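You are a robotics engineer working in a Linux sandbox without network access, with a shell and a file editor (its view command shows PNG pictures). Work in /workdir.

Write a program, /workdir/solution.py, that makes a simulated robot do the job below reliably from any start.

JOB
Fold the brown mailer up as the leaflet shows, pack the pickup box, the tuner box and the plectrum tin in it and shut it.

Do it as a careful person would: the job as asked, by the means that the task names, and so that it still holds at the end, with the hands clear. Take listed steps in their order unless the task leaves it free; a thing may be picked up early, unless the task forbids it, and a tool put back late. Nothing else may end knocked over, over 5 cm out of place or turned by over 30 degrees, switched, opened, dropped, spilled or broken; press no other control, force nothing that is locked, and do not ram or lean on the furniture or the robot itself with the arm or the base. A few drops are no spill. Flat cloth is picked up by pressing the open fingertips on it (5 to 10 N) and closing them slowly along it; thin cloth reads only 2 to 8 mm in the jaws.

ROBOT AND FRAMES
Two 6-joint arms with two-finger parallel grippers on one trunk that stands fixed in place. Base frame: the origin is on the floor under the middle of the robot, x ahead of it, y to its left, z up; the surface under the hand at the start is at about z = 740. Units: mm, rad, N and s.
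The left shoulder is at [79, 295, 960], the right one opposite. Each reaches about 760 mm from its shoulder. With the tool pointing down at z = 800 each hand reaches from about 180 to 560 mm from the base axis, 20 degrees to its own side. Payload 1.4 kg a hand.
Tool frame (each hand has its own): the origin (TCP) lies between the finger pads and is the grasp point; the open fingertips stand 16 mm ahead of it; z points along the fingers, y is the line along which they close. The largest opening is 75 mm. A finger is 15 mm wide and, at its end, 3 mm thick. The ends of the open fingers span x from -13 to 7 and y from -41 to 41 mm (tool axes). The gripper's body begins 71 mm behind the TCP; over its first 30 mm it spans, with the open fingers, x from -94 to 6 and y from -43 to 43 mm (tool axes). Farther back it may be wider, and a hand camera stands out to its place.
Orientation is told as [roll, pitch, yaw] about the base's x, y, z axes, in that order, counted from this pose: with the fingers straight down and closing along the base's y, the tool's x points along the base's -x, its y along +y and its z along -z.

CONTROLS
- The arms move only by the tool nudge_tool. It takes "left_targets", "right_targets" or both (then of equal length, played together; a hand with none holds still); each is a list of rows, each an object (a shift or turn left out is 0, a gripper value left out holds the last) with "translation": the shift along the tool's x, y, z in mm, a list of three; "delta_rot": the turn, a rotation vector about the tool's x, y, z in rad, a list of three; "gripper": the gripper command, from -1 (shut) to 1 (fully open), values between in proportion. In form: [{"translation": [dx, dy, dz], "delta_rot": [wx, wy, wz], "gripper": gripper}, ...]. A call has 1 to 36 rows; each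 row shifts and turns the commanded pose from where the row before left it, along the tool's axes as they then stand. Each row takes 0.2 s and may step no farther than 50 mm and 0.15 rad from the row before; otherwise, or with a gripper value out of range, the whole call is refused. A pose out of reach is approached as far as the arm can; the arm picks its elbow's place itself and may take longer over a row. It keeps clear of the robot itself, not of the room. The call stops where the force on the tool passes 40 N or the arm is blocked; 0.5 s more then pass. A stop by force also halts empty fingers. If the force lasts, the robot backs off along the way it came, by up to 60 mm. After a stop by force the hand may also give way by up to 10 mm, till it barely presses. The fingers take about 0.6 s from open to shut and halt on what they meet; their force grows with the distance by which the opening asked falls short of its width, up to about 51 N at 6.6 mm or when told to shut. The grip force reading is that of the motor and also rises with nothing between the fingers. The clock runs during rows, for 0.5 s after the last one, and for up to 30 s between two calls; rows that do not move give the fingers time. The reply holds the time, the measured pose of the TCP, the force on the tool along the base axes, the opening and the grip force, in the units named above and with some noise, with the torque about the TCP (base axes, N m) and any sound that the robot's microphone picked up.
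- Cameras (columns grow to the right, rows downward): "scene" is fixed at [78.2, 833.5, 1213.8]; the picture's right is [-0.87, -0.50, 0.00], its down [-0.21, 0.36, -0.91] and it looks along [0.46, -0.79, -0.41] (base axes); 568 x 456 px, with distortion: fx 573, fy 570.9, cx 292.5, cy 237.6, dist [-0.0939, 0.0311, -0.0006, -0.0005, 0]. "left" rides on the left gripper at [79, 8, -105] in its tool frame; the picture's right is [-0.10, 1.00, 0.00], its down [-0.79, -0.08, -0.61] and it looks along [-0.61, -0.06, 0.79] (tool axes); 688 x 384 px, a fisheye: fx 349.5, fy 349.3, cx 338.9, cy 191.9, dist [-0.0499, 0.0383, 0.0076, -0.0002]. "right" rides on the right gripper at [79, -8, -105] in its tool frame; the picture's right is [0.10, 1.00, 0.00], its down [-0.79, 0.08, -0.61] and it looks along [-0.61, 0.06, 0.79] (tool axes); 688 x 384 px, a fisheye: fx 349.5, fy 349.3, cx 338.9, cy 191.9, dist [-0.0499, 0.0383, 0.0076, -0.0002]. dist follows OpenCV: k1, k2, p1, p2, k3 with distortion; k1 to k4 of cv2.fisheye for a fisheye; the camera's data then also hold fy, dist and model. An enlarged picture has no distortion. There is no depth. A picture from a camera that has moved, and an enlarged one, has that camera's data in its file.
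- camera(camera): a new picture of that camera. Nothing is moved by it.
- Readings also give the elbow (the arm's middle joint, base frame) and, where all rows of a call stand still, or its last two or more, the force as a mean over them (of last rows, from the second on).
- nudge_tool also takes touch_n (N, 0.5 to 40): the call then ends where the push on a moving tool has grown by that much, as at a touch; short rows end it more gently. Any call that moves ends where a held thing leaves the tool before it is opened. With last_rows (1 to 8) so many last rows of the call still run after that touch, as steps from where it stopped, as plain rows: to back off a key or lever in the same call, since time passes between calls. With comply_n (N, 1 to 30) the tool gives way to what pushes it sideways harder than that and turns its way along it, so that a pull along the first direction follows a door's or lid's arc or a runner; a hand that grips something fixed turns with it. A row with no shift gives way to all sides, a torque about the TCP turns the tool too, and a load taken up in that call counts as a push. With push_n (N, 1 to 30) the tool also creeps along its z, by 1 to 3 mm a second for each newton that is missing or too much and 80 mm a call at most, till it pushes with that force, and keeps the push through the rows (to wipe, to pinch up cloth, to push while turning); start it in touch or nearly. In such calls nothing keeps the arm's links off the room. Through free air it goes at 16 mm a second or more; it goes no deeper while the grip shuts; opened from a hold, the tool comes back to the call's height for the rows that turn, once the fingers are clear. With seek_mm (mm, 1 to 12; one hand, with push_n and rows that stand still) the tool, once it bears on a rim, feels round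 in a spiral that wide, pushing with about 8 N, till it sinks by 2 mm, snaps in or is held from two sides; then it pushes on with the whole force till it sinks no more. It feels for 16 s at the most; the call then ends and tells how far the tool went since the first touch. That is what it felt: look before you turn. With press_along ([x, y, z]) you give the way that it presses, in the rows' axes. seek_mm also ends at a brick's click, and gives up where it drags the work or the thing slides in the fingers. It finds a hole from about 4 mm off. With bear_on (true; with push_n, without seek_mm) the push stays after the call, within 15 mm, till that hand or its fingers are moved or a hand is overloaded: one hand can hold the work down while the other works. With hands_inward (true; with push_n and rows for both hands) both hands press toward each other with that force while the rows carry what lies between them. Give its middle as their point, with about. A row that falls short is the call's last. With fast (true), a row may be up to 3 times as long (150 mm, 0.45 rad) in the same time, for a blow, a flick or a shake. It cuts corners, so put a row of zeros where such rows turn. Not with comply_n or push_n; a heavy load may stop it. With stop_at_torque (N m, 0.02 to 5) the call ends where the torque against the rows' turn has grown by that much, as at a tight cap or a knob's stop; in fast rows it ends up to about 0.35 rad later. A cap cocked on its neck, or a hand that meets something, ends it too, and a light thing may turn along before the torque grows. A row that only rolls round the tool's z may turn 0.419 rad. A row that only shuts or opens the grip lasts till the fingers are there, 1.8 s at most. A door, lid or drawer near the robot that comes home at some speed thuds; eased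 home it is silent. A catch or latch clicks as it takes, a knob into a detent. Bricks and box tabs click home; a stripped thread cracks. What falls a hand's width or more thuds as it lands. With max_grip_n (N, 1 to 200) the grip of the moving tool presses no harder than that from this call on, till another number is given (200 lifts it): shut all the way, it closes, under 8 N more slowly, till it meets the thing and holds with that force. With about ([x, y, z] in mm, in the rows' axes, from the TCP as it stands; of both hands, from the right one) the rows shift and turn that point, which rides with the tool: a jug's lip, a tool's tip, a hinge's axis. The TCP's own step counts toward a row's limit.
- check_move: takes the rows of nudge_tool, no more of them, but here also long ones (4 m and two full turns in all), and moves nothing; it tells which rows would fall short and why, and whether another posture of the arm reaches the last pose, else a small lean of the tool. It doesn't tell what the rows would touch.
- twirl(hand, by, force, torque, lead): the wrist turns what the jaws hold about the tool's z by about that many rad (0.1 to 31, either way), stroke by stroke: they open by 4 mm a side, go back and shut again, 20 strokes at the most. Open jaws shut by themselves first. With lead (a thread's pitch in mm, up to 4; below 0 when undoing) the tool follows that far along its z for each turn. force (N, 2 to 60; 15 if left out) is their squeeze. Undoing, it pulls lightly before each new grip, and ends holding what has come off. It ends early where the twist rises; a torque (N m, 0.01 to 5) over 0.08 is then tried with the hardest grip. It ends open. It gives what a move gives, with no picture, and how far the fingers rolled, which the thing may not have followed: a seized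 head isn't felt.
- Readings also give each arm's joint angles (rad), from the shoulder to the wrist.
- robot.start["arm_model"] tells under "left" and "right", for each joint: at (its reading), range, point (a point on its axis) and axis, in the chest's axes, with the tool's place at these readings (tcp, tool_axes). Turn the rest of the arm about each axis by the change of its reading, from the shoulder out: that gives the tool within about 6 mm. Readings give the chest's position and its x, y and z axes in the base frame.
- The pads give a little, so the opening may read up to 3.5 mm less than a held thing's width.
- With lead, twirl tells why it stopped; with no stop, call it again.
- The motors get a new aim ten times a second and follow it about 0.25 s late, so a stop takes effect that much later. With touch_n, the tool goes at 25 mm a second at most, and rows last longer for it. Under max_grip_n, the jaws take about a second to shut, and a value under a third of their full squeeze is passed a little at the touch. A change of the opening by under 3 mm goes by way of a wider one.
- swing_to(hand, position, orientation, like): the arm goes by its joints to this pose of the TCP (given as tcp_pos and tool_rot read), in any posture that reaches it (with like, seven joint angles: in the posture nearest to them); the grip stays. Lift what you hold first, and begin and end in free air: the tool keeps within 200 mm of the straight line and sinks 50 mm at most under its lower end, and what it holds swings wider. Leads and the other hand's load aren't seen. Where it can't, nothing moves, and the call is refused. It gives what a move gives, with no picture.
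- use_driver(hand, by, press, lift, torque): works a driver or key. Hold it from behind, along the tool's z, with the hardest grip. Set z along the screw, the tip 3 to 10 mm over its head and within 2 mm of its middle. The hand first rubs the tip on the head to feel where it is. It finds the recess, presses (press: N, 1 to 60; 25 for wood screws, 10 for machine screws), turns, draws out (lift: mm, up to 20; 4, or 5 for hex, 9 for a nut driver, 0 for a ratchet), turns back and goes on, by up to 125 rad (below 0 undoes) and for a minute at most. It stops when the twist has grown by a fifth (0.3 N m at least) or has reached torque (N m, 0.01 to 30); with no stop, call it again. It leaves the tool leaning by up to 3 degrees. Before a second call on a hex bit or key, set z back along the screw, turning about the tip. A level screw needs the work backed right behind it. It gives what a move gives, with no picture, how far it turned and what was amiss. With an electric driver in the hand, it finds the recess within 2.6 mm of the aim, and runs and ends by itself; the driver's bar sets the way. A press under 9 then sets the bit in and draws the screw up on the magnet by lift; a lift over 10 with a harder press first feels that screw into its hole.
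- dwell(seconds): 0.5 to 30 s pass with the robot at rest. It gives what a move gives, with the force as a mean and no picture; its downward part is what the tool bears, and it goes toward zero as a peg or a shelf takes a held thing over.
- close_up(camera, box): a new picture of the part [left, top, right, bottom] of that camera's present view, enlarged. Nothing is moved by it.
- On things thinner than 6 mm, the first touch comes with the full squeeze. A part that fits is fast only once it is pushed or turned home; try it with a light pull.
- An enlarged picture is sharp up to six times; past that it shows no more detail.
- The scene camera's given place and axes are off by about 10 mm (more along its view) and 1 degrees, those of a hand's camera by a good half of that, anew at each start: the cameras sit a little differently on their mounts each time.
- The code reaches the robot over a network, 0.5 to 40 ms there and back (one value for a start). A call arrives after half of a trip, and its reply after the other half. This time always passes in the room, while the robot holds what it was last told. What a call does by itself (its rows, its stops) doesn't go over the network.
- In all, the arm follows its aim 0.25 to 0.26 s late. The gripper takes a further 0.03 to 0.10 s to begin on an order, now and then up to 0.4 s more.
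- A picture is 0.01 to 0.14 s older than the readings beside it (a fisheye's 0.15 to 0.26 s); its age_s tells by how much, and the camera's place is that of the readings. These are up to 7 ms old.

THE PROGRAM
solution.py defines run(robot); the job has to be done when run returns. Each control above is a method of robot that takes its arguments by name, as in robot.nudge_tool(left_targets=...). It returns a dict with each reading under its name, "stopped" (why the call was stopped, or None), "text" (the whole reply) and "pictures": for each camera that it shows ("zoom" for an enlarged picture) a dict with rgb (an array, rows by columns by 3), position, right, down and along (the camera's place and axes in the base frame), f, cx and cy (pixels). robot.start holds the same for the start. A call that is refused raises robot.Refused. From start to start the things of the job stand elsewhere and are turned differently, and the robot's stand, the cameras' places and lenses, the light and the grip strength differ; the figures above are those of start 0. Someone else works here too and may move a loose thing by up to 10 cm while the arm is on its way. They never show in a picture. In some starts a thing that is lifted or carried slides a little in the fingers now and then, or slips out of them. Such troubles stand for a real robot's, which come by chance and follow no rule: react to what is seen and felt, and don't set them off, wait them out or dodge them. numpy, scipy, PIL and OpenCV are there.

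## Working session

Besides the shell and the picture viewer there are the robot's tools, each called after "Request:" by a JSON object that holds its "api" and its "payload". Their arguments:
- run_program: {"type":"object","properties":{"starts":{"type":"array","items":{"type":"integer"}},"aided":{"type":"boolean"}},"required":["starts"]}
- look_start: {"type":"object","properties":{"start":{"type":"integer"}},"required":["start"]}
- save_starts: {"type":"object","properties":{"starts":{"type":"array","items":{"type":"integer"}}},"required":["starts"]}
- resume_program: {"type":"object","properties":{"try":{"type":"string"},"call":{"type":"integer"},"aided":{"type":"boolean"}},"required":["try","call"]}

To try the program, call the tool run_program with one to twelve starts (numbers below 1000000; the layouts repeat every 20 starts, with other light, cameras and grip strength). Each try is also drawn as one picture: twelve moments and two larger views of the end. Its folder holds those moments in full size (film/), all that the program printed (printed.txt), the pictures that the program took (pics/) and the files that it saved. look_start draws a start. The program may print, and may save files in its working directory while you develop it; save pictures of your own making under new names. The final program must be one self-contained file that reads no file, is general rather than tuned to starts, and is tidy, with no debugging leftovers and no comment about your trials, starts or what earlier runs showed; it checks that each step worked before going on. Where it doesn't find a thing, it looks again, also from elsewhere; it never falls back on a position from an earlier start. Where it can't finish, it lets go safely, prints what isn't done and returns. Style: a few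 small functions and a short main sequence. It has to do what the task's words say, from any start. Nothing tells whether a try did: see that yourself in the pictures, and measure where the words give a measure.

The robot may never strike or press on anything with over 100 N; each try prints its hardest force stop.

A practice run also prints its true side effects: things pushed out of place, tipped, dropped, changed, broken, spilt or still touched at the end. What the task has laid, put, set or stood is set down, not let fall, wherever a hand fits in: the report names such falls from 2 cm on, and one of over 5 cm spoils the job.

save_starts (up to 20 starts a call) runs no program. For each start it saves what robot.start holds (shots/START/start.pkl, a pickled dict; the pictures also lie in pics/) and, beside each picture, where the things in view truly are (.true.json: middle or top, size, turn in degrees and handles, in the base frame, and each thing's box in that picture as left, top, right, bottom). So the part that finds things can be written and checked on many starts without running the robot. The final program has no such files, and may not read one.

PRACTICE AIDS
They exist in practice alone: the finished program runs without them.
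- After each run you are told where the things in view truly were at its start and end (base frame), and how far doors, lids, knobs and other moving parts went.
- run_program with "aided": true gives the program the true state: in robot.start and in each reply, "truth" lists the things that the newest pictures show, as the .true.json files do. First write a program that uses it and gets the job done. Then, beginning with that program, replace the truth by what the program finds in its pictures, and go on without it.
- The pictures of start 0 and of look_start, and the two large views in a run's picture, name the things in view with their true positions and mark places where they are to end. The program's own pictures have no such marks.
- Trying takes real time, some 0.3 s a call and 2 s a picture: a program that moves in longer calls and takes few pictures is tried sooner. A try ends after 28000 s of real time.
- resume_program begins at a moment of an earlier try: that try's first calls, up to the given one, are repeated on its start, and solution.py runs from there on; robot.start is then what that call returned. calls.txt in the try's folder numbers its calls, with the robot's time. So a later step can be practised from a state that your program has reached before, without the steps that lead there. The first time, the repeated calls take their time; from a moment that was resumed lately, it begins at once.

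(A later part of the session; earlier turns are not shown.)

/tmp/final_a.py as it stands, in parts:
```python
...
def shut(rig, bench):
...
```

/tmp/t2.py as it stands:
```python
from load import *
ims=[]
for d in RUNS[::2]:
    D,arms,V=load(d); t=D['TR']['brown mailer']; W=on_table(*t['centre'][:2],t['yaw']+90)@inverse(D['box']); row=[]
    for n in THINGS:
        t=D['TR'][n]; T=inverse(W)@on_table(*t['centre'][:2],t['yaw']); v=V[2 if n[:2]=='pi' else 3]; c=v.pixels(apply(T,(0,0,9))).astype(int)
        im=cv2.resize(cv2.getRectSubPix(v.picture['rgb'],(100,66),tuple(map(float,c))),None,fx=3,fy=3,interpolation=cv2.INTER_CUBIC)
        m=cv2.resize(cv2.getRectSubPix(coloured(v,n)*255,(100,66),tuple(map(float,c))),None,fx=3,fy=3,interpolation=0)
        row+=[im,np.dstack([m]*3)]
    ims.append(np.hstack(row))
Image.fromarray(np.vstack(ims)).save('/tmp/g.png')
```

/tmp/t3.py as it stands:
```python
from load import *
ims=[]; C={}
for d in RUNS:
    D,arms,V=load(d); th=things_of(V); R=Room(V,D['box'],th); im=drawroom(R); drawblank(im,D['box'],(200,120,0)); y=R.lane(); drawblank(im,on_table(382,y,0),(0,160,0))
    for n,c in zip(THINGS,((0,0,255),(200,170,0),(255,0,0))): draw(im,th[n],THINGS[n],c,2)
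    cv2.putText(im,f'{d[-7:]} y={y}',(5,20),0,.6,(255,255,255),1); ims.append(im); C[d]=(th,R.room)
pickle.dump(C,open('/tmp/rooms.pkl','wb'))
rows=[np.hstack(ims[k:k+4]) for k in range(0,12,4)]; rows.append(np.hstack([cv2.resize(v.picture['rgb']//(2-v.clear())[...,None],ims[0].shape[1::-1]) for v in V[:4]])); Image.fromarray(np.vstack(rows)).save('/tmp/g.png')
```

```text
truly, parts that move: brown mailer right back ear turns from 90 (shut) to 0 (open) degrees: 0 at the start, -25.2 to 141.5 on the way, 89.4 at the end; brown mailer left outer wall turns from 90 (shut) to 0 (open) degrees: -0 at the start, -0 to 90.4 on the way, 89.6 at the end; brown mailer right lid wing turns from 90 (shut) to 0 (open) degrees: 0 at the start, 0 to 172 on the way, 103.1 at the end; brown mailer left front ear turns from 90 (shut) to 0 (open) degrees: -0 at the start, -3.5 to 156 on the way, 89.4 at the end; brown mailer front wall turns from 90 (shut) to 0 (open) degrees: 0 at the start, 0 to 136.4 on the way, 88.2 at the end; brown mailer left wall top turns from 90 (shut) to 0 (open) degrees: -0 at the start, -0 to 98.2 on the way, 94 at the end; brown mailer left back ear turns from 90 (shut) to 0 (open) degrees: 0 at the start, -25.2 to 150.4 on the way, 89.4 at the end; brown mailer back wall turns from 90 (shut) to 0 (open) degrees: -0 at the start, -0.1 to 145.6 on the way, 87.9 at the end
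The mailer is folded, packed and shut.

start 643004: the program ran to its end; ended at 1022 s after 472 calls; force stops 0; side effects: none; picture: runs/092_start643004/film.png
truly, at the start (base frame, mm): brown mailer middle [350.0, 23.0, 741.0], turned -88.0 degrees; pickup box middle [485.0, 279.0, 749.0], turned 94.0 degrees; brown mailer inside top [354.0, 23.0, 743.0], turned -88.0 degrees; tuner box middle [460.0, -209.0, 748.0], turned -97.0 degrees; plectrum tin middle [578.0, -170.0, 748.0], turned 2.0 degrees; brown mailer left front ear middle [263.0, 128.0, 741.0], turned to -0.0 degrees (shut 90.0, open 0.0); brown mailer front wall middle [265.0, 21.0, 741.0], turned to 0.0 degrees (shut 90.0, open 0.0); brown mailer right inner wall middle [355.0, -173.0, 741.0], turned to -0.0 degrees (shut 90.0, open 0.0); brown mailer right wall top middle [354.0, -137.0, 741.0], turned to -0.0 degrees (shut 90.0, open 0.0); brown mailer right front ear middle [269.0, -87.0, 741.0], turned to -0.0 degrees (shut 90.0, open 0.0); brown mailer right outer wall middle [353.0, -99.0, 741.0], turned to -0.0 degrees (shut 90.0, open 0.0); brown mailer left outer wall middle [346.0, 146.0, 741.0], turned to -0.0 degrees (shut 90.0, open 0.0); brown mailer left wall top middle [345.0, 183.0, 741.0], turned to -0.0 degrees (shut 90.0, open 0.0); brown mailer left inner wall middle [344.0, 219.0, 741.0], turned to -0.0 degrees (shut 90.0, open 0.0); brown mailer right back ear middle [437.0, -82.0, 741.0], turned to 0.0 degrees (shut 90.0, open 0.0); brown mailer left back ear middle [431.0, 133.0, 741.0], turned to 0.0 degrees (shut 90.0, open 0.0)
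truly, at the end (base frame, mm): brown mailer left wall top middle [379.0, 132.0, 809.0], turned to 93.0 degrees (shut 90.0, open 0.0); brown mailer right wall top middle [381.0, -38.0, 810.0], turned to 90.0 degrees (shut 90.0, open 0.0); brown mailer left outer wall middle [379.0, 135.0, 776.0], turned to 89.6 degrees (shut 90.0, open 0.0); brown mailer right outer wall middle [381.0, -42.0, 776.0], turned to 89.6 degrees (shut 90.0, open 0.0); brown mailer left inner wall middle [379.0, 128.0, 776.0], turned to 86.4 degrees (shut 90.0, open 0.0); brown mailer left lid wing middle [381.0, 118.0, 783.0], turned to 103.1 degrees (shut 90.0, open 0.0); brown mailer right inner wall middle [381.0, -35.0, 776.0], turned to 89.3 degrees (shut 90.0, open 0.0); brown mailer right lid wing middle [383.0, -25.0, 783.0], turned to 103.1 degrees (shut 90.0, open 0.0); brown mailer lid middle [380.0, 47.0, 807.0], turned to 91.5 degrees (shut 90.0, open 0.0); brown mailer front wall middle [328.0, 46.0, 775.0], turned to 88.7 degrees (shut 90.0, open 0.0); red plug middle [383.0, -325.0, 747.0], turned -90.0 degrees; red patch lead middle [284.0, -355.0, 743.0]; red plug middle [383.0, -385.0, 747.0], turned -90.0 degrees; teal t-shirt middle [371.0, 551.0, 784.0]; yellow plug middle [373.0, -445.0, 745.0], turned -90.0 degrees; yellow power lead middle [284.0, -475.0, 743.0]
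truly, parts that move: brown mailer left front ear turns from 90 (shut) to 0 (open) degrees: -0 at the start, -3.9 to 157.9 on the way, 89.8 at the end; brown mailer front wall turns from 90 (shut) to 0 (open) degrees: 0 at the start, 0 to 136.7 on the way, 88.7 at the end; brown mailer right inner wall turns from 90 (shut) to 0 (open) degrees: -0 at the start, -0 to 100 on the way, 89.3 at the end; brown mailer right wall top turns from 90 (shut) to 0 (open) degrees: -0 at the start, -0 to 99.3 on the way, 90 at the end; brown mailer right front ear turns from 90 (shut) to 0 (open) degrees: -0 at the start, -3.9 to 154.5 on the way, 89.4 at the end; brown mailer right outer wall turns from 90 (shut) to 0 (open) degrees: -0 at the start, -0 to 90.4 on the way, 89.6 at the end; brown mailer left outer wall turns from 90 (shut) to 0 (open) degrees: -0 at the start, -0 to 90.5 on the way, 89.6 at the end; brown mailer left wall top turns from 90 (shut) to 0 (open) degrees: -0 at the start, -0.1 to 94.3 on the way, 93 at the end
The mailer is folded, packed and shut.

start 754005: the program ran to its end; ended at 1059 s after 502 calls; force stops 0; side effects: none; picture: runs/092_start754005/film.png
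truly, at the start (base frame, mm): brown mailer middle [351.0, 14.0, 741.0], turned -78.0 degrees; pickup box middle [577.0, 213.0, 749.0], turned -113.0 degrees; brown mailer inside top [355.0, 14.0, 743.0], turned -78.0 degrees; tuner box middle [424.0, -273.0, 748.0], turned -86.0 degrees; plectrum tin middle [563.0, -223.0, 748.0], turned 77.0 degrees; brown mailer left front ear middle [246.0, 101.0, 741.0], turned to -0.0 degrees (shut 90.0, open 0.0); brown mailer front wall middle [268.0, -4.0, 741.0], turned to 0.0 degrees (shut 90.0, open 0.0); brown mailer left outer wall middle [325.0, 133.0, 741.0], turned to -0.0 degrees (shut 90.0, open 0.0); brown mailer right inner wall middle [393.0, -178.0, 741.0], turned to -0.0 degrees (shut 90.0, open 0.0); brown mailer right wall top middle [385.0, -143.0, 741.0], turned to -0.0 degrees (shut 90.0, open 0.0); brown mailer left wall top middle [317.0, 170.0, 741.0], turned to -0.0 degrees (shut 90.0, open 0.0); brown mailer right front ear middle [292.0, -109.0, 741.0], turned to -0.0 degrees (shut 90.0, open 0.0); brown mailer right outer wall middle [377.0, -106.0, 741.0], turned to -0.0 degrees (shut 90.0, open 0.0); brown mailer left inner wall middle [309.0, 205.0, 741.0], turned to -0.0 degrees (shut 90.0, open 0.0); brown mailer left back ear middle [410.0, 137.0, 741.0], turned to 0.0 degrees (shut 90.0, open 0.0); brown mailer back wall middle [435.0, 32.0, 741.0], turned to -0.0 degrees (shut 90.0, open 0.0)
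truly, at the end (base frame, mm): brown mailer middle [386.0, -35.0, 741.0], turned -91.0 degrees; brown mailer right wall top middle [384.0, -120.0, 810.0], turned to 88.6 degrees (shut 90.0, open 0.0); brown mailer left wall top middle [388.0, 50.0, 809.0], turned to 94.4 degrees (shut 90.0, open 0.0); brown mailer right outer wall middle [384.0, -123.0, 776.0], turned to 89.6 degrees (shut 90.0, open 0.0); brown mailer left outer wall middle [388.0, 54.0, 776.0], turned to 89.6 degrees (shut 90.0, open 0.0); brown mailer right inner wall middle [384.0, -116.0, 777.0], turned to 90.8 degrees (shut 90.0, open 0.0); brown mailer left inner wall middle [388.0, 47.0, 776.0], turned to 85.0 degrees (shut 90.0, open 0.0); brown mailer right lid wing middle [386.0, -106.0, 783.0], turned to 103.2 degrees (shut 90.0, open 0.0); brown mailer left lid wing middle [389.0, 36.0, 783.0], turned to 103.2 degrees (shut 90.0, open 0.0); brown mailer lid middle [386.0, -35.0, 807.0], turned to 91.5 degrees (shut 90.0, open 0.0); brown mailer front wall middle [334.0, -34.0, 775.0], turned to 89.2 degrees (shut 90.0, open 0.0); red plug middle [383.0, -425.0, 747.0], turned -90.0 degrees; red patch lead middle [284.0, -455.0, 743.0]; red plug middle [383.0, -485.0, 747.0], turned -90.0 degrees; teal t-shirt middle [371.0, 451.0, 784.0]; yellow plug middle [373.0, -545.0, 745.0], turned -90.0 degrees
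truly, parts that move: brown mailer left front ear turns from 90 (shut) to 0 (open) degrees: -0 at the start, -0.6 to 153.6 on the way, 89.4 at the end; brown mailer front wall turns from 90 (shut) to 0 (open) degrees: 0 at the start, 0 to 134.5 on the way, 89.2 at the end; brown mailer left outer wall turns from 90 (shut) to 0 (open) degrees: -0 at the start, -0 to 90.4 on the way, 89.6 at the end; brown mailer right inner wall turns from 90 (shut) to 0 (open) degrees: -0 at the start, -0 to 136.8 on the way, 90.8 at the end; brown mailer right wall top turns from 90 (shut) to 0 (open) degrees: -0 at the start, -0.1 to 91.2 on the way, 88.6 at the end; brown mailer left wall top turns from 90 (shut) to 0 (open) degrees: -0 at the start, -0.1 to 94.4 on the way, 94.4 at the end; brown mailer right front ear turns from 90 (shut) to 0 (open) degrees: -0 at the start, -0.6 to 157.1 on the way, 89.4 at the end; brown mailer right outer wall turns from 90 (shut) to 0 (open) degrees: -0 at the start, -0 to 90.4 on the way, 89.6 at the end
The mailer is folded, packed and shut.

start 865006: the program ran to its end; ended at 1050 s after 486 calls; force stops 1, the hardest at 40 N; side effects: none; picture: runs/092_start865006/film.png
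truly, at the start (base frame, mm): brown mailer middle [374.0, -3.0, 741.0], turned -84.0 degrees; pickup box middle [516.0, 250.0, 749.0], turned 51.0 degrees; brown mailer inside top [378.0, -3.0, 743.0], turned -84.0 degrees; tuner box middle [513.0, -213.0, 748.0], turned -7.0 degrees; plectrum tin middle [654.0, -186.0, 748.0], turned 161.0 degrees; brown mailer right wall top middle [391.0, -162.0, 741.0], turned to -0.0 degrees (shut 90.0, open 0.0); brown mailer left front ear middle [279.0, 95.0, 741.0], turned to -0.0 degrees (shut 90.0, open 0.0); brown mailer left outer wall middle [361.0, 119.0, 741.0], turned to -0.0 degrees (shut 90.0, open 0.0); brown mailer right inner wall middle [395.0, -198.0, 741.0], turned to -0.0 degrees (shut 90.0, open 0.0); brown mailer right outer wall middle [387.0, -125.0, 741.0], turned to -0.0 degrees (shut 90.0, open 0.0); brown mailer left wall top middle [357.0, 156.0, 741.0], turned to -0.0 degrees (shut 90.0, open 0.0); brown mailer right front ear middle [302.0, -119.0, 741.0], turned to -0.0 degrees (shut 90.0, open 0.0); brown mailer left inner wall middle [353.0, 192.0, 741.0], turned to -0.0 degrees (shut 90.0, open 0.0); brown mailer front wall middle [289.0, -12.0, 741.0], turned to 0.0 degrees (shut 90.0, open 0.0); brown mailer left back ear middle [446.0, 113.0, 741.0], turned to 0.0 degrees (shut 90.0, open 0.0); brown mailer right back ear middle [469.0, -101.0, 741.0], turned to 0.0 degrees (shut 90.0, open 0.0)
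truly, at the end (base frame, mm): brown mailer middle [403.0, 71.0, 741.0], turned -84.0 degrees; brown mailer left wall top middle [395.0, 155.0, 809.0], turned to 93.2 degrees (shut 90.0, open 0.0); brown mailer right wall top middle [412.0, -14.0, 810.0], turned to 89.8 degrees (shut 90.0, open 0.0); brown mailer left outer wall middle [394.0, 159.0, 776.0], turned to 89.6 degrees (shut 90.0, open 0.0); brown mailer left inner wall middle [395.0, 152.0, 776.0], turned to 86.2 degrees (shut 90.0, open 0.0); brown mailer left lid wing middle [398.0, 142.0, 783.0], turned to 103.2 degrees (shut 90.0, open 0.0); brown mailer right outer wall middle [412.0, -18.0, 776.0], turned to 89.6 degrees (shut 90.0, open 0.0); brown mailer right inner wall middle [412.0, -10.0, 776.0], turned to 89.6 degrees (shut 90.0, open 0.0); brown mailer right lid wing middle [413.0, 0.0, 783.0], turned to 103.2 degrees (shut 90.0, open 0.0); brown mailer lid middle [404.0, 71.0, 807.0], turned to 91.5 degrees (shut 90.0, open 0.0); brown mailer front wall middle [352.0, 65.0, 775.0], turned to 89.0 degrees (shut 90.0, open 0.0); red plug middle [433.0, -325.0, 747.0], turned -90.0 degrees; red patch lead middle [334.0, -355.0, 743.0]; teal t-shirt middle [421.0, 551.0, 784.0]; red plug middle [433.0, -385.0, 747.0], turned -90.0 degrees; yellow plug middle [423.0, -445.0, 745.0], turned -90.0 degrees
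truly, parts that move: brown mailer right wall top turns from 90 (shut) to 0 (open) degrees: -0 at the start, -0 to 92.8 on the way, 89.8 at the end; brown mailer left front ear turns from 90 (shut) to 0 (open) degrees: -0 at the start, -5.5 to 159.2 on the way, 89.9 at the end; brown mailer left outer wall turns from 90 (shut) to 0 (open) degrees: -0 at the start, -0 to 90.4 on the way, 89.6 at the end; brown mailer right inner wall turns from 90 (shut) to 0 (open) degrees: -0 at the start, -0 to 138 on the way, 89.6 at the end; brown mailer right outer wall turns from 90 (shut) to 0 (open) degrees: -0 at the start, -0 to 90.4 on the way, 89.6 at the end; brown mailer left wall top turns from 90 (shut) to 0 (open) degrees: -0 at the start, -0.1 to 94.3 on the way, 93.2 at the end; brown mailer right front ear turns from 90 (shut) to 0 (open) degrees: -0 at the start, -5.5 to 160 on the way, 89.5 at the end; brown mailer left inner wall turns from 90 (shut) to 0 (open) degrees: -0 at the start, -0.1 to 137.1 on the way, 86.2 at the end
Trouble with the front wall: stopped in row 6 (left hand): the force on the tool passed its limit at 40 N (the readings are from after the stop); the commanded pose is now the measured one
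The mailer is folded, packed and shut.

start 976007: the program ran to its end; ended at 1057 s after 497 calls; force stops 0; side effects: none; picture: runs/092_start976007/film.png
truly, at the start (base frame, mm): brown mailer middle [371.0, -60.0, 741.0], turned -84.0 degrees; pickup box middle [613.0, 226.0, 749.0], turned -120.0 degrees; brown mailer inside top [374.0, -60.0, 743.0], turned -84.0 degrees; tuner box middle [579.0, -242.0, 748.0], turned -23.0 degrees; plectrum tin middle [673.0, -204.0, 748.0], turned -109.0 degrees; brown mailer right front ear middle [297.0, -175.0, 741.0], turned to -0.0 degrees (shut 90.0, open 0.0); brown mailer left front ear middle [276.0, 39.0, 741.0], turned to -0.0 degrees (shut 90.0, open 0.0); brown mailer right outer wall middle [382.0, -182.0, 741.0], turned to -0.0 degrees (shut 90.0, open 0.0); brown mailer front wall middle [286.0, -68.0, 741.0], turned to 0.0 degrees (shut 90.0, open 0.0); brown mailer left wall top middle [355.0, 99.0, 741.0], turned to -0.0 degrees (shut 90.0, open 0.0); brown mailer left outer wall middle [359.0, 62.0, 741.0], turned to -0.0 degrees (shut 90.0, open 0.0); brown mailer left inner wall middle [352.0, 135.0, 741.0], turned to -0.0 degrees (shut 90.0, open 0.0); brown mailer right wall top middle [386.0, -219.0, 741.0], turned to -0.0 degrees (shut 90.0, open 0.0); brown mailer right inner wall middle [389.0, -255.0, 741.0], turned to -0.0 degrees (shut 90.0, open 0.0); brown mailer right back ear middle [465.0, -159.0, 741.0], turned to 0.0 degrees (shut 90.0, open 0.0); brown mailer left back ear middle [444.0, 55.0, 741.0], turned to 0.0 degrees (shut 90.0, open 0.0)
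truly, at the end (base frame, mm): brown mailer middle [394.0, 13.0, 741.0], turned -90.0 degrees; brown mailer right wall top middle [395.0, -73.0, 810.0], turned to 89.6 degrees (shut 90.0, open 0.0); brown mailer left wall top middle [394.0, 98.0, 809.0], turned to 93.1 degrees (shut 90.0, open 0.0); brown mailer left outer wall middle [394.0, 101.0, 776.0], turned to 89.6 degrees (shut 90.0, open 0.0); brown mailer right outer wall middle [395.0, -76.0, 776.0], turned to 89.6 degrees (shut 90.0, open 0.0); brown mailer right inner wall middle [395.0, -69.0, 776.0], turned to 89.8 degrees (shut 90.0, open 0.0); brown mailer left inner wall middle [394.0, 94.0, 776.0], turned to 86.3 degrees (shut 90.0, open 0.0); brown mailer right lid wing middle [398.0, -59.0, 783.0], turned to 103.1 degrees (shut 90.0, open 0.0); brown mailer left lid wing middle [398.0, 84.0, 783.0], turned to 103.1 degrees (shut 90.0, open 0.0); brown mailer lid middle [396.0, 13.0, 807.0], turned to 92.9 degrees (shut 90.0, open 0.0); brown mailer front wall middle [342.0, 12.0, 775.0], turned to 88.9 degrees (shut 90.0, open 0.0); brown mailer tuck flap middle [346.0, 12.0, 775.0], turned to 86.5 degrees (shut 90.0, open 0.0); red plug middle [433.0, -375.0, 747.0], turned -90.0 degrees; red patch lead middle [334.0, -405.0, 743.0]; red plug middle [433.0, -435.0, 747.0], turned -90.0 degrees; teal t-shirt middle [421.0, 501.0, 784.0]
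truly, parts that move: brown mailer right front ear turns from 90 (shut) to 0 (open) degrees: -0 at the start, -4.5 to 155.8 on the way, 89.4 at the end; brown mailer left front ear turns from 90 (shut) to 0 (open) degrees: -0 at the start, -4.5 to 151.9 on the way, 89.4 at the end; brown mailer right outer wall turns from 90 (shut) to 0 (open) degrees: -0 at the start, -0 to 90.4 on the way, 89.6 at the end; brown mailer front wall turns from 90 (shut) to 0 (open) degrees: 0 at the start, 0 to 137 on the way, 88.9 at the end; brown mailer left wall top turns from 90 (shut) to 0 (open) degrees: -0 at the start, -0.1 to 94.3 on the way, 93.1 at the end; brown mailer left outer wall turns from 90 (shut) to 0 (open) degrees: -0 at the start, -0 to 90.4 on the way, 89.6 at the end; brown mailer left inner wall turns from 90 (shut) to 0 (open) degrees: -0 at the start, -0.1 to 135.3 on the way, 86.3 at the end; brown mailer right wall top turns from 90 (shut) to 0 (open) degrees: -0 at the start, -0 to 98.7 on the way, 89.6 at the end
The mailer is folded, packed and shut.

start 187008: the program ran to its end; ended at 1098 s after 498 calls; force stops 0; side effects: none; picture: runs/092_start187008/film.png
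truly, at the start (base frame, mm): brown mailer middle [371.0, 98.0, 741.0], turned -89.0 degrees; pickup box middle [505.0, 267.0, 749.0], turned -151.0 degrees; brown mailer inside top [375.0, 98.0, 743.0], turned -89.0 degrees; tuner box middle [508.0, -139.0, 748.0], turned -100.0 degrees; plectrum tin middle [597.0, -168.0, 748.0], turned 74.0 degrees; brown mailer front wall middle [286.0, 96.0, 741.0], turned to 0.0 degrees (shut 90.0, open 0.0); brown mailer left front ear middle [285.0, 204.0, 741.0], turned to -0.0 degrees (shut 90.0, open 0.0); yellow power lead middle [284.0, -475.0, 743.0]; brown mailer left outer wall middle [369.0, 220.0, 741.0], turned to -0.0 degrees (shut 90.0, open 0.0); red patch lead middle [284.0, -355.0, 743.0]; yellow plug middle [373.0, -445.0, 745.0], turned -90.0 degrees; brown mailer left wall top middle [368.0, 258.0, 741.0], turned to -0.0 degrees (shut 90.0, open 0.0); red plug middle [383.0, -385.0, 747.0], turned -90.0 degrees; brown mailer right front ear middle [289.0, -12.0, 741.0], turned to -0.0 degrees (shut 90.0, open 0.0); yellow plug middle [373.0, -505.0, 745.0], turned -90.0 degrees; brown mailer back wall middle [457.0, 99.0, 741.0], turned to -0.0 degrees (shut 90.0, open 0.0)
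truly, at the end (base frame, mm): brown mailer right wall top middle [392.0, -27.0, 809.0], turned to 91.7 degrees (shut 90.0, open 0.0); brown mailer left wall top middle [398.0, 144.0, 809.0], turned to 93.0 degrees (shut 90.0, open 0.0); brown mailer right front ear middle [361.0, -25.0, 775.0], turned to 89.4 degrees (shut 90.0, open 0.0); brown mailer left front ear middle [367.0, 145.0, 775.0], turned to 89.9 degrees (shut 90.0, open 0.0); brown mailer right outer wall middle [392.0, -30.0, 776.0], turned to 89.6 degrees (shut 90.0, open 0.0); brown mailer left outer wall middle [398.0, 147.0, 776.0], turned to 89.6 degrees (shut 90.0, open 0.0); brown mailer right inner wall middle [392.0, -23.0, 776.0], turned to 87.7 degrees (shut 90.0, open 0.0); brown mailer right lid wing middle [395.0, -13.0, 783.0], turned to 103.2 degrees (shut 90.0, open 0.0); brown mailer left inner wall middle [398.0, 140.0, 776.0], turned to 86.4 degrees (shut 90.0, open 0.0); brown mailer left lid wing middle [400.0, 130.0, 783.0], turned to 103.2 degrees (shut 90.0, open 0.0); brown mailer lid middle [396.0, 58.0, 807.0], turned to 91.9 degrees (shut 90.0, open 0.0); brown mailer front wall middle [341.0, 61.0, 775.0], turned to 86.5 degrees (shut 90.0, open 0.0); brown mailer tuck flap middle [346.0, 60.0, 775.0], turned to 87.6 degrees (shut 90.0, open 0.0); red plug middle [383.0, -325.0, 747.0], turned -90.0 degrees; red patch lead middle [284.0, -355.0, 743.0]; red plug middle [383.0, -385.0, 747.0], turned -90.0 degrees
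truly, parts that move: brown mailer front wall turns from 90 (shut) to 0 (open) degrees: 0 at the start, 0 to 137.5 on the way, 86.5 at the end; brown mailer left front ear turns from 90 (shut) to 0 (open) degrees: -0 at the start, -5.2 to 155.9 on the way, 89.9 at the end; brown mailer left outer wall turns from 90 (shut) to 0 (open) degrees: -0 at the start, -0 to 90.5 on the way, 89.6 at the end; brown mailer left wall top turns from 90 (shut) to 0 (open) degrees: -0 at the start, -1.6 to 94.3 on the way, 93 at the end; brown mailer right front ear turns from 90 (shut) to 0 (open) degrees: -0 at the start, -5.2 to 154.5 on the way, 89.4 at the end; brown mailer back wall turns from 90 (shut) to 0 (open) degrees: -0 at the start, -0 to 147 on the way, 90.7 at the end; brown mailer left inner wall turns from 90 (shut) to 0 (open) degrees: -0 at the start, -0.1 to 138 on the way, 86.4 at the end; brown mailer left back ear turns from 90 (shut) to 0 (open) degrees: 0 at the start, -27.9 to 157.8 on the way, 90 at the end
The mailer is folded, packed and shut.

start 298009: the program ran to its end; ended at 1075 s after 522 calls; force stops 0; side effects: none; picture: runs/092_start298009/film.png
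truly, at the start (base frame, mm): brown mailer middle [267.0, 1.0, 741.0], turned -107.0 degrees; pickup box middle [424.0, 263.0, 749.0], turned 32.0 degrees; brown mailer inside top [271.0, 0.0, 743.0], turned -107.0 degrees; tuner box middle [600.0, -200.0, 748.0], turned 57.0 degrees; plectrum tin middle [346.0, -235.0, 748.0], turned 17.0 degrees; brown mailer right lid wing middle [399.0, -146.0, 741.0], turned to 0.0 degrees (shut 90.0, open 0.0); brown mailer right back ear middle [316.0, -127.0, 741.0], turned to 0.0 degrees (shut 90.0, open 0.0); brown mailer right wall top middle [221.0, -152.0, 741.0], turned to -0.0 degrees (shut 90.0, open 0.0); brown mailer right outer wall middle [231.0, -117.0, 741.0], turned to -0.0 degrees (shut 90.0, open 0.0); brown mailer left outer wall middle [303.0, 118.0, 741.0], turned to -0.0 degrees (shut 90.0, open 0.0); brown mailer right inner wall middle [210.0, -187.0, 741.0], turned to -0.0 degrees (shut 90.0, open 0.0); brown mailer left front ear middle [218.0, 128.0, 741.0], turned to -0.0 degrees (shut 90.0, open 0.0); red plug middle [333.0, -325.0, 747.0], turned -90.0 degrees; brown mailer lid middle [429.0, -49.0, 741.0], turned to -0.0 degrees (shut 90.0, open 0.0); brown mailer back wall middle [349.0, -24.0, 741.0], turned to -0.0 degrees (shut 90.0, open 0.0); brown mailer left wall top middle [314.0, 154.0, 741.0], turned to -0.0 degrees (shut 90.0, open 0.0)
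truly, at the end (base frame, mm): brown mailer middle [393.0, 83.0, 741.0], turned -95.0 degrees; pickup box middle [407.0, 82.0, 752.0], turned -96.0 degrees; brown mailer inside top [397.0, 83.0, 743.0], turned -95.0 degrees; tuner box middle [405.0, 80.0, 769.0], turned 84.0 degrees; plectrum tin middle [405.0, 86.0, 786.0], turned 85.0 degrees; brown mailer right lid wing middle [389.0, 12.0, 836.0], turned to 103.2 degrees (shut 90.0, open 0.0); brown mailer right wall top middle [386.0, -2.0, 810.0], turned to 90.0 degrees (shut 90.0, open 0.0); brown mailer left lid wing middle [401.0, 154.0, 836.0], turned to 103.2 degrees (shut 90.0, open 0.0); brown mailer left wall top middle [401.0, 168.0, 810.0], turned to 89.1 degrees (shut 90.0, open 0.0); brown mailer right front ear middle [355.0, 1.0, 775.0], turned to 89.5 degrees (shut 90.0, open 0.0); brown mailer left front ear middle [370.0, 170.0, 775.0], turned to 89.8 degrees (shut 90.0, open 0.0); brown mailer tuck flap middle [356.0, 86.0, 885.0], turned to 65.6 degrees (shut 90.0, open 0.0); brown mailer right outer wall middle [386.0, -5.0, 776.0], turned to 89.6 degrees (shut 90.0, open 0.0); brown mailer right inner wall middle [386.0, 2.0, 776.0], turned to 89.4 degrees (shut 90.0, open 0.0); brown mailer left outer wall middle [401.0, 171.0, 776.0], turned to 89.6 degrees (shut 90.0, open 0.0); brown mailer left inner wall middle [400.0, 164.0, 776.0], turned to 90.3 degrees (shut 90.0, open 0.0)
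truly, parts that move: brown mailer right lid wing turns from 90 (shut) to 0 (open) degrees: 0 at the start, -2.4 to 172 on the way, 103.2 at the end; brown mailer right back ear turns from 90 (shut) to 0 (open) degrees: 0 at the start, -27.9 to 143.7 on the way, 89.5 at the end; brown mailer right wall top turns from 90 (shut) to 0 (open) degrees: -0 at the start, -0.1 to 92.7 on the way, 90 at the end; brown mailer right outer wall turns from 90 (shut) to 0 (open) degrees: -0 at the start, -0.1 to 90.5 on the way, 89.6 at the end; brown mailer left outer wall turns from 90 (shut) to 0 (open) degrees: -0 at the start, -0 to 90.4 on the way, 89.6 at the end; brown mailer right inner wall turns from 90 (shut) to 0 (open) degrees: -0 at the start, -0 to 137.4 on the way, 89.4 at the end; brown mailer left front ear turns from 90 (shut) to 0 (open) degrees: -0 at the start, -5.1 to 157 on the way, 89.8 at the end; brown mailer lid turns from 90 (shut) to 0 (open) degrees: -0 at the start, -16 to 62.9 on the way, 34.2 at the end
The mailer is folded, packed and shut.

start 409010: the program ran to its end; ended at 1031 s after 482 calls; force stops 0; side effects: none; picture: runs/092_start409010/film.png
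truly, at the start (base frame, mm): brown mailer middle [395.0, 80.0, 741.0], turned -104.0 degrees; pickup box middle [557.0, 276.0, 749.0], turned -118.0 degrees; brown mailer inside top [399.0, 79.0, 743.0], turned -104.0 degrees; tuner box middle [462.0, -190.0, 748.0], turned -165.0 degrees; plectrum tin middle [612.0, -156.0, 748.0], turned 160.0 degrees; brown mailer left front ear middle [339.0, 204.0, 741.0], turned to -0.0 degrees (shut 90.0, open 0.0); brown mailer left outer wall middle [424.0, 199.0, 741.0], turned to -0.0 degrees (shut 90.0, open 0.0); brown mailer left wall top middle [433.0, 235.0, 741.0], turned to -0.0 degrees (shut 90.0, open 0.0); brown mailer front wall middle [313.0, 100.0, 741.0], turned to 0.0 degrees (shut 90.0, open 0.0); brown mailer left inner wall middle [442.0, 270.0, 741.0], turned to -0.0 degrees (shut 90.0, open 0.0); brown mailer left back ear middle [502.0, 164.0, 741.0], turned to 0.0 degrees (shut 90.0, open 0.0); yellow power lead middle [335.0, -475.0, 743.0]; brown mailer back wall middle [479.0, 59.0, 741.0], turned to -0.0 degrees (shut 90.0, open 0.0); red patch lead middle [334.0, -355.0, 743.0]; brown mailer right front ear middle [288.0, -5.0, 741.0], turned to -0.0 degrees (shut 90.0, open 0.0); yellow plug middle [423.0, -445.0, 745.0], turned -90.0 degrees
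truly, at the end (base frame, mm): brown mailer right wall top middle [391.0, -23.0, 810.0], turned to 89.2 degrees (shut 90.0, open 0.0); brown mailer left wall top middle [401.0, 147.0, 809.0], turned to 93.0 degrees (shut 90.0, open 0.0); brown mailer right outer wall middle [391.0, -26.0, 776.0], turned to 89.6 degrees (shut 90.0, open 0.0); brown mailer right inner wall middle [391.0, -19.0, 776.0], turned to 90.2 degrees (shut 90.0, open 0.0); brown mailer left outer wall middle [401.0, 151.0, 776.0], turned to 89.6 degrees (shut 90.0, open 0.0); brown mailer right lid wing middle [397.0, -9.0, 783.0], turned to 103.0 degrees (shut 90.0, open 0.0); brown mailer left inner wall middle [400.0, 144.0, 776.0], turned to 86.4 degrees (shut 90.0, open 0.0); brown mailer left lid wing middle [405.0, 133.0, 783.0], turned to 103.0 degrees (shut 90.0, open 0.0); brown mailer lid middle [399.0, 62.0, 807.0], turned to 94.1 degrees (shut 90.0, open 0.0); brown mailer front wall middle [344.0, 65.0, 775.0], turned to 88.6 degrees (shut 90.0, open 0.0); brown mailer tuck flap middle [349.0, 65.0, 775.0], turned to 85.3 degrees (shut 90.0, open 0.0); brown mailer back wall middle [448.0, 59.0, 776.0], turned to 88.5 degrees (shut 90.0, open 0.0); red plug middle [433.0, -325.0, 747.0], turned -90.0 degrees; red patch lead middle [334.0, -355.0, 743.0]; red plug middle [433.0, -385.0, 747.0], turned -90.0 degrees; teal t-shirt middle [421.0, 551.0, 784.0]
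truly, parts that move: brown mailer left front ear turns from 90 (shut) to 0 (open) degrees: -0 at the start, -5.5 to 158 on the way, 89.5 at the end; brown mailer left outer wall turns from 90 (shut) to 0 (open) degrees: -0 at the start, -0 to 90.4 on the way, 89.6 at the end; brown mailer left wall top turns from 90 (shut) to 0 (open) degrees: -0 at the start, -0 to 94.3 on the way, 93 at the end; brown mailer front wall turns from 90 (shut) to 0 (open) degrees: 0 at the start, 0 to 137.6 on the way, 88.6 at the end; brown mailer left inner wall turns from 90 (shut) to 0 (open) degrees: -0 at the start, -0 to 136 on the way, 86.4 at the end; brown mailer left back ear turns from 90 (shut) to 0 (open) degrees: 0 at the start, -27.5 to 148.9 on the way, 89.4 at the end; brown mailer back wall turns from 90 (shut) to 0 (open) degrees: -0 at the start, -0.1 to 146.4 on the way, 88.5 at the end; brown mailer right front ear turns from 90 (shut) to 0 (open) degrees: -0 at the start, -5.5 to 156.3 on the way, 89.4 at the end
The mailer is folded, packed and shut.

start 511011: the program ran to its end; ended at 1020 s after 474 calls; force stops 0; side effects: none; picture: runs/092_start511011/film.png
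truly, at the start (base frame, mm): brown mailer middle [306.0, 58.0, 741.0], turned -89.0 degrees; pickup box middle [563.0, 291.0, 749.0], turned -32.0 degrees; brown mailer inside top [310.0, 58.0, 743.0], turned -89.0 degrees; tuner box middle [446.0, -137.0, 748.0], turned -48.0 degrees; plectrum tin middle [472.0, -229.0, 748.0], turned -157.0 degrees; brown mailer right inner wall middle [311.0, -138.0, 741.0], turned to -0.0 degrees (shut 90.0, open 0.0); brown mailer right wall top middle [310.0, -102.0, 741.0], turned to -0.0 degrees (shut 90.0, open 0.0); brown mailer right outer wall middle [309.0, -65.0, 741.0], turned to -0.0 degrees (shut 90.0, open 0.0); brown mailer right back ear middle [393.0, -48.0, 741.0], turned to 0.0 degrees (shut 90.0, open 0.0); red plug middle [383.0, -325.0, 747.0], turned -90.0 degrees; brown mailer right lid wing middle [477.0, -40.0, 741.0], turned to 0.0 degrees (shut 90.0, open 0.0); brown mailer right front ear middle [225.0, -52.0, 741.0], turned to -0.0 degrees (shut 90.0, open 0.0); brown mailer front wall middle [221.0, 56.0, 741.0], turned to 0.0 degrees (shut 90.0, open 0.0); brown mailer left front ear middle [219.0, 163.0, 741.0], turned to -0.0 degrees (shut 90.0, open 0.0); brown mailer left outer wall middle [303.0, 180.0, 741.0], turned to -0.0 degrees (shut 90.0, open 0.0); red patch lead middle [284.0, -355.0, 743.0]
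truly, at the end (base frame, mm): brown mailer right wall top middle [392.0, -27.0, 810.0], turned to 89.5 degrees (shut 90.0, open 0.0); brown mailer left wall top middle [396.0, 143.0, 809.0], turned to 93.0 degrees (shut 90.0, open 0.0); brown mailer left front ear middle [365.0, 144.0, 775.0], turned to 89.5 degrees (shut 90.0, open 0.0); brown mailer right front ear middle [361.0, -26.0, 775.0], turned to 89.4 degrees (shut 90.0, open 0.0); brown mailer left outer wall middle [397.0, 147.0, 776.0], turned to 89.6 degrees (shut 90.0, open 0.0); brown mailer right outer wall middle [392.0, -30.0, 776.0], turned to 89.6 degrees (shut 90.0, open 0.0); brown mailer left inner wall middle [396.0, 140.0, 776.0], turned to 86.4 degrees (shut 90.0, open 0.0); brown mailer right inner wall middle [393.0, -23.0, 776.0], turned to 89.9 degrees (shut 90.0, open 0.0); brown mailer left lid wing middle [400.0, 129.0, 783.0], turned to 103.1 degrees (shut 90.0, open 0.0); brown mailer right lid wing middle [397.0, -13.0, 783.0], turned to 103.1 degrees (shut 90.0, open 0.0); brown mailer lid middle [397.0, 58.0, 807.0], turned to 93.2 degrees (shut 90.0, open 0.0); brown mailer front wall middle [341.0, 59.0, 775.0], turned to 86.1 degrees (shut 90.0, open 0.0); brown mailer tuck flap middle [346.0, 59.0, 775.0], turned to 86.2 degrees (shut 90.0, open 0.0); red plug middle [383.0, -325.0, 747.0], turned -90.0 degrees; red patch lead middle [284.0, -355.0, 743.0]; red plug middle [383.0, -385.0, 747.0], turned -90.0 degrees
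truly, parts that move: brown mailer right inner wall turns from 90 (shut) to 0 (open) degrees: -0 at the start, -0 to 109.2 on the way, 89.9 at the end; brown mailer right wall top turns from 90 (shut) to 0 (open) degrees: -0 at the start, -0 to 99.3 on the way, 89.5 at the end; brown mailer right outer wall turns from 90 (shut) to 0 (open) degrees: -0 at the start, -0 to 90.4 on the way, 89.6 at the end; brown mailer right back ear turns from 90 (shut) to 0 (open) degrees: 0 at the start, -52.6 to 142.7 on the way, 89.4 at the end; brown mailer right lid wing turns from 90 (shut) to 0 (open) degrees: 0 at the start, 0 to 172 on the way, 103.1 at the end; brown mailer right front ear turns from 90 (shut) to 0 (open) degrees: -0 at the start, -3.6 to 155.3 on the way, 89.4 at the end; brown mailer front wall turns from 90 (shut) to 0 (open) degrees: 0 at the start, 0 to 136.5 on the way, 86.1 at the end; brown mailer left front ear turns from 90 (shut) to 0 (open) degrees: -0 at the start, -3.6 to 157.8 on the way, 89.5 at the end
The mailer is folded, packed and shut.

start 622014: the program ran to its end; ended at 1019 s after 460 calls; force stops 0; side effects: none; picture: runs/092_start622014/film.png
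truly, at the start (base frame, mm): brown mailer middle [406.0, -94.0, 741.0], turned -76.0 degrees; pickup box middle [557.0, 149.0, 749.0], turned 29.0 degrees; brown mailer inside top [410.0, -93.0, 743.0], turned -76.0 degrees; tuner box middle [555.0, -321.0, 748.0], turned 82.0 degrees; plectrum tin middle [648.0, -288.0, 748.0], turned -26.0 degrees; brown mailer left front ear middle [298.0, -10.0, 741.0], turned to -0.0 degrees (shut 90.0, open 0.0); brown mailer left wall top middle [367.0, 61.0, 741.0], turned to -0.0 degrees (shut 90.0, open 0.0); brown mailer left inner wall middle [358.0, 97.0, 741.0], turned to -0.0 degrees (shut 90.0, open 0.0); brown mailer left outer wall middle [376.0, 25.0, 741.0], turned to -0.0 degrees (shut 90.0, open 0.0); brown mailer right front ear middle [351.0, -219.0, 741.0], turned to -0.0 degrees (shut 90.0, open 0.0); brown mailer front wall middle [323.0, -114.0, 741.0], turned to 0.0 degrees (shut 90.0, open 0.0); brown mailer right outer wall middle [436.0, -212.0, 741.0], turned to -0.0 degrees (shut 90.0, open 0.0); brown mailer right wall top middle [445.0, -249.0, 741.0], turned to -0.0 degrees (shut 90.0, open 0.0); brown mailer left back ear middle [461.0, 31.0, 741.0], turned to 0.0 degrees (shut 90.0, open 0.0); brown mailer right inner wall middle [454.0, -284.0, 741.0], turned to -0.0 degrees (shut 90.0, open 0.0); red patch lead middle [334.0, -455.0, 743.0]
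truly, at the end (base frame, mm): brown mailer middle [384.0, -25.0, 741.0], turned -91.0 degrees; brown mailer left wall top middle [386.0, 60.0, 809.0], turned to 93.9 degrees (shut 90.0, open 0.0); brown mailer right wall top middle [381.0, -110.0, 810.0], turned to 88.8 degrees (shut 90.0, open 0.0); brown mailer left outer wall middle [386.0, 64.0, 776.0], turned to 89.6 degrees (shut 90.0, open 0.0); brown mailer right outer wall middle [381.0, -113.0, 776.0], turned to 89.6 degrees (shut 90.0, open 0.0); brown mailer left inner wall middle [386.0, 56.0, 776.0], turned to 85.5 degrees (shut 90.0, open 0.0); brown mailer right inner wall middle [381.0, -106.0, 777.0], turned to 90.6 degrees (shut 90.0, open 0.0); brown mailer left lid wing middle [387.0, 46.0, 783.0], turned to 103.2 degrees (shut 90.0, open 0.0); brown mailer right lid wing middle [384.0, -96.0, 783.0], turned to 103.2 degrees (shut 90.0, open 0.0); brown mailer lid middle [384.0, -25.0, 807.0], turned to 91.4 degrees (shut 90.0, open 0.0); brown mailer front wall middle [331.0, -24.0, 775.0], turned to 88.3 degrees (shut 90.0, open 0.0); brown mailer tuck flap middle [335.0, -24.0, 775.0], turned to 88.1 degrees (shut 90.0, open 0.0); brown mailer back wall middle [434.0, -26.0, 776.0], turned to 91.1 degrees (shut 90.0, open 0.0); red plug middle [433.0, -425.0, 747.0], turned -90.0 degrees; red patch lead middle [334.0, -455.0, 743.0]; teal t-shirt middle [421.0, 451.0, 784.0]
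truly, parts that move: brown mailer left front ear turns from 90 (shut) to 0 (open) degrees: -0 at the start, -2.6 to 151.1 on the way, 89.4 at the end; brown mailer left wall top turns from 90 (shut) to 0 (open) degrees: -0 at the start, -0.1 to 94.4 on the way, 93.9 at the end; brown mailer left inner wall turns from 90 (shut) to 0 (open) degrees: -0 at the start, -0.1 to 107.4 on the way, 85.5 at the end; brown mailer left outer wall turns from 90 (shut) to 0 (open) degrees: -0 at the start, -0 to 90.4 on the way, 89.6 at the end; brown mailer right front ear turns from 90 (shut) to 0 (open) degrees: -0 at the start, -2.6 to 158.8 on the way, 89.4 at the end; brown mailer front wall turns from 90 (shut) to 0 (open) degrees: 0 at the start, 0 to 135.9 on the way, 88.3 at the end; brown mailer right outer wall turns from 90 (shut) to 0 (open) degrees: -0 at the start, -0 to 90.5 on the way, 89.6 at the end; brown mailer right wall top turns from 90 (shut) to 0 (open) degrees: -0 at the start, -0.1 to 95.2 on the way, 88.8 at the end
The mailer is folded, packed and shut.
```

View /workdir/runs/092_start298009/film.png

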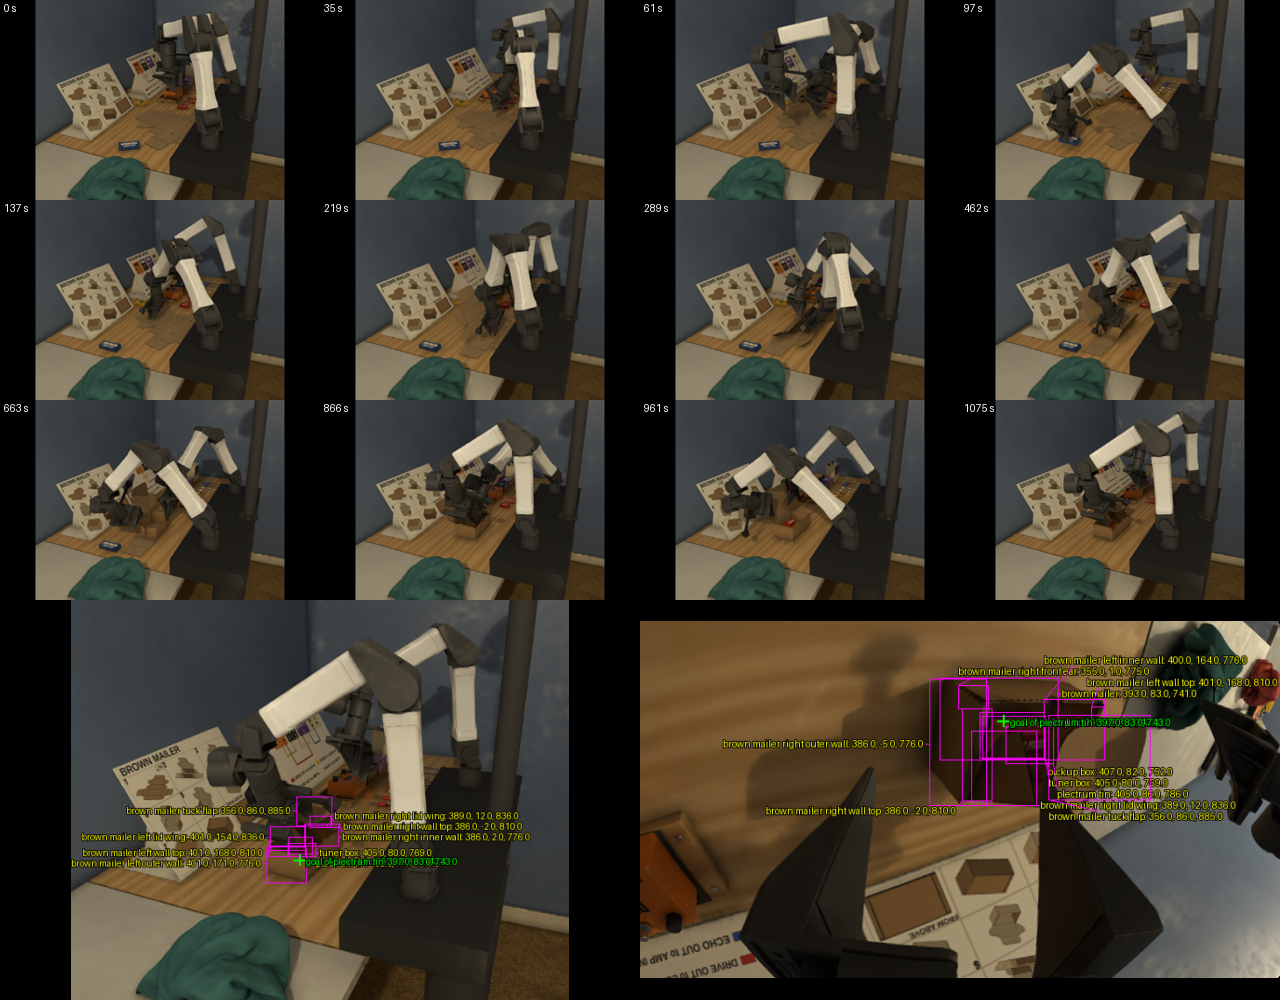

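```bash
cd /workdir
d=runs/092_start298009; tail -45 $d/calls.txt | awk '{printf "%s:%s:%s ",$1,$2,substr($4,1,3)}'; echo; ls $d/pics | tail -24; cat $d/pics/$(ls $d/pics | grep json | tail -1); cat dev/t2.py dev/t3.py dev/looks.py
```

```text
478:1008.0:cam 479:1009.2:dwe 480:1009.2:cam 481:1012.2:nud 482:1015.3:nud 483:1016.0:nud 484:1017.4:nud 485:1018.6:dwe 486:1018.6:cam 487:1022.9:nud 488:1024.4:nud 489:1025.7:nud 490:1027.2:nud 491:1028.8:nud 492:1030.1:nud 493:1031.2:nud 494:1032.1:nud 495:1033.0:nud 496:1033.9:nud 497:1035.5:nud 498:1040.8:nud 499:1042.0:dwe 500:1042.0:cam 501:1046.6:nud 502:1048.9:nud 503:1051.0:nud 504:1052.1:nud 505:1053.1:nud 506:1054.0:nud 507:1054.9:nud 508:1055.8:nud 509:1056.8:nud 510:1058.2:nud 511:1060.5:nud 512:1062.2:nud 513:1064.3:nud 514:1065.6:nud 515:1066.5:nud 516:1067.5:nud 517:1068.6:nud 518:1072.7:nud 519:1073.9:dwe 520:1073.9:cam 521:1075.2:dwe 522:1075.2:cam 
484_left.json
484_left.png
493_right.json
493_right.png
497_left.json
497_left.png
499_right.json
499_right.png
505_right.json
505_right.png
516_left.json
516_left.png
529_left.json
529_left.png
531_right.json
531_right.png
538_right.json
538_right.png
552_right.json
552_right.png
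573_left.json
573_left.png
575_right.json
575_right.png
{"position": [228.5, -147.9, 1009.4], "right": [-0.1126, 0.8711, 0.4781], "down": [0.749, -0.2419, 0.6169], "along": [0.653, 0.4276, -0.6252], "f": 349.5, "cx": 338.9, "cy": 191.9, "fy": 349.3, "dist": [-0.0499, 0.0383, 0.0076, -0.0002], "model": "fisheye", "age_s": 0.22}from looks import *
import time
from multiprocessing import Pool
cv2.setNumThreads(1)
PARTS=list(PANELS)
def avec(a): return np.nan_to_num(vec(*[a.get(n,0) for n in PARTS]))
def expected(L,nxt):
    j,two=L['job'],len(L['views'])==2; n='left' if 'left' in j else 'right'
    if not two: return {'flap':45} if j=='shutting the lid' and L['true'][1]['flap']>25 else {}
    if j=='the back wall': return {'back':84} if nxt!=j else {'back':36,'front':14}
    if j=='the front wall': return {'front':82}
    if 'ears' in j: return {n+' front ear':94,n+' back ear':86}
    if 'side' in j: return {n+' outer':90,n+' top':90,n+' inner':90}
    if 'wings' in j: return {'left wing':104,'right wing':104}
    if 'shut' in j: return {'lid':90,'flap':88}
    return {}
def sight(rig,V,box,ang,exp):
    S['qs']=[]; o=sight_mailer(rig,V,box,ang,exp); return (S['qs'][0],*(o or (box,ang)))
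def chain(d):
    Ls=list(looks(d)); out=[]; box,ang=Ls[0]['prior']; last=box
    for i,L in enumerate(Ls):
        rig,V=build(L); t=time.time()
        if gap(L['prior'][0],last)[0]>.01: box=L['prior'][0]
        q,box,ang=sight(rig,V,box,ang,L['aims']); last=L['true'][0]
        out.append(dict(name=L['name'],job=L['job'],sides=[v.arm.side for v in V],q=q,box=box,ang=ang,true=L['true'],t=time.time()-t,seen=set(sum([v.seen for v in V],[]))))
    return out
if __name__=='__main__':
    ds=sorted(sum([glob.glob('/workdir/runs/'+a) for a in sys.argv[1:]],[]))
    R=sum(Pool(2).map(chain,ds,1),[]); pickle.dump(R,open('/tmp/R2.pkl','wb'))
from looks import *
R=pickle.load(open(sys.argv[1] if len(sys.argv)>1 else '/tmp/R2.pkl','rb'))
E=np.array([flat_place(inverse(r['true'][0])@r['box']) for r in R]); print(len(R),'time %.1f'%np.mean([r['t'] for r in R]),'pose mean',E.mean(0),'sd',E.std(0),'q pct',np.percentile([r['q']*100 for r in R],(0,2,10,50,90)))
for k in R[0]['true'][1]:
    e=np.array([r['ang'][k]-r['true'][1][k] for r in R]); e=e[np.isfinite(e)]; print(f'{short(k)} {np.median(e):.1f}/{np.percentile(abs(e),90):.0f}',end='  ')
print()
for r,e in zip(R,E):
    bad={k:v for k,v in r['true'][1].items() if not ('back ear' in k and v<0) and not ('wing' in k and len(r['sides'])==1 and (v>160 or 38<v<50)) and abs(r['ang'][k]-v)>(9 if k in('front','back') else 15)}
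    if bad or abs(e[:2]).max()>4 or abs(e[2])>2: print(r['name'],r['job'][-10:],r['sides'],'q%.0f'%(r['q']*100),e,*[f"{short(k)} {v:.0f}>{r['ang'][k]:.0f}" for k,v in bad.items()])
import sys; sys.path.insert(0,'/workdir/dev')
from pics import *
class Stub: pass
def looks(d):
    f=open(d+'/looks.pkl','rb')
    while 1:
        try: L=pickle.load(f)
        except EOFError: return
        L['name']=d.split('/')[-1].replace('_start','/')+f":{L['views'][0]['n']}"; yield L
def build(L):
    rig=Stub(); rig.arms={}
    for h,(T,w) in L['hands'].items(): a=rig.arms[h]=Stub(); a.pose,a.width,a.side,a.card=T,w,h,L['card'][h]
    V=[]
    for p in L['views']:
        v=View({**p['picture'],'rgb':cv2.imdecode(p['picture']['rgb'],1)}); v.pose=p['pose']; v.arm=a=rig.arms[p['side']]; v.hand,v.opening=a.pose,a.width; v.seen=p['seen']; V.append(v)
    return rig,V
def bright(im): return np.clip((im/255.)**.75*255*1.1,0,255).astype('u1')
def wire(v,box,ang,im,col=(0,255,0)):
    for n,M in folded1(ang).items():
        o=np.array([(u,w,1.5) for u,w in PANELS[n][3]]); o=np.vstack([np.linspace(a,b,6) for a,b in zip(o,np.roll(o,-1,0))])
        cv2.polylines(im,[np.int32(v.pixels(apply(box@M,o))*8)],True,col,1,cv2.LINE_AA,3)
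    return im
def sheet(ims,cols,f=1,out='/tmp/g.png'):
    ims=[cv2.resize(i,None,fx=f,fy=f,interpolation=cv2.INTER_AREA) for i in ims]; ims+=[ims[0]*0]*(-len(ims)%cols)
    Image.fromarray(np.vstack([np.hstack(ims[k:k+cols]) for k in range(0,len(ims),cols)])).save(out)
def short(k): return ''.join(w[0] for w in k.split()) if ' ' in k else k[:2]
def show(a): return ' '.join(f'{short(k)}={v:.0f}' for k,v in a.items() if abs(v)>2)
```

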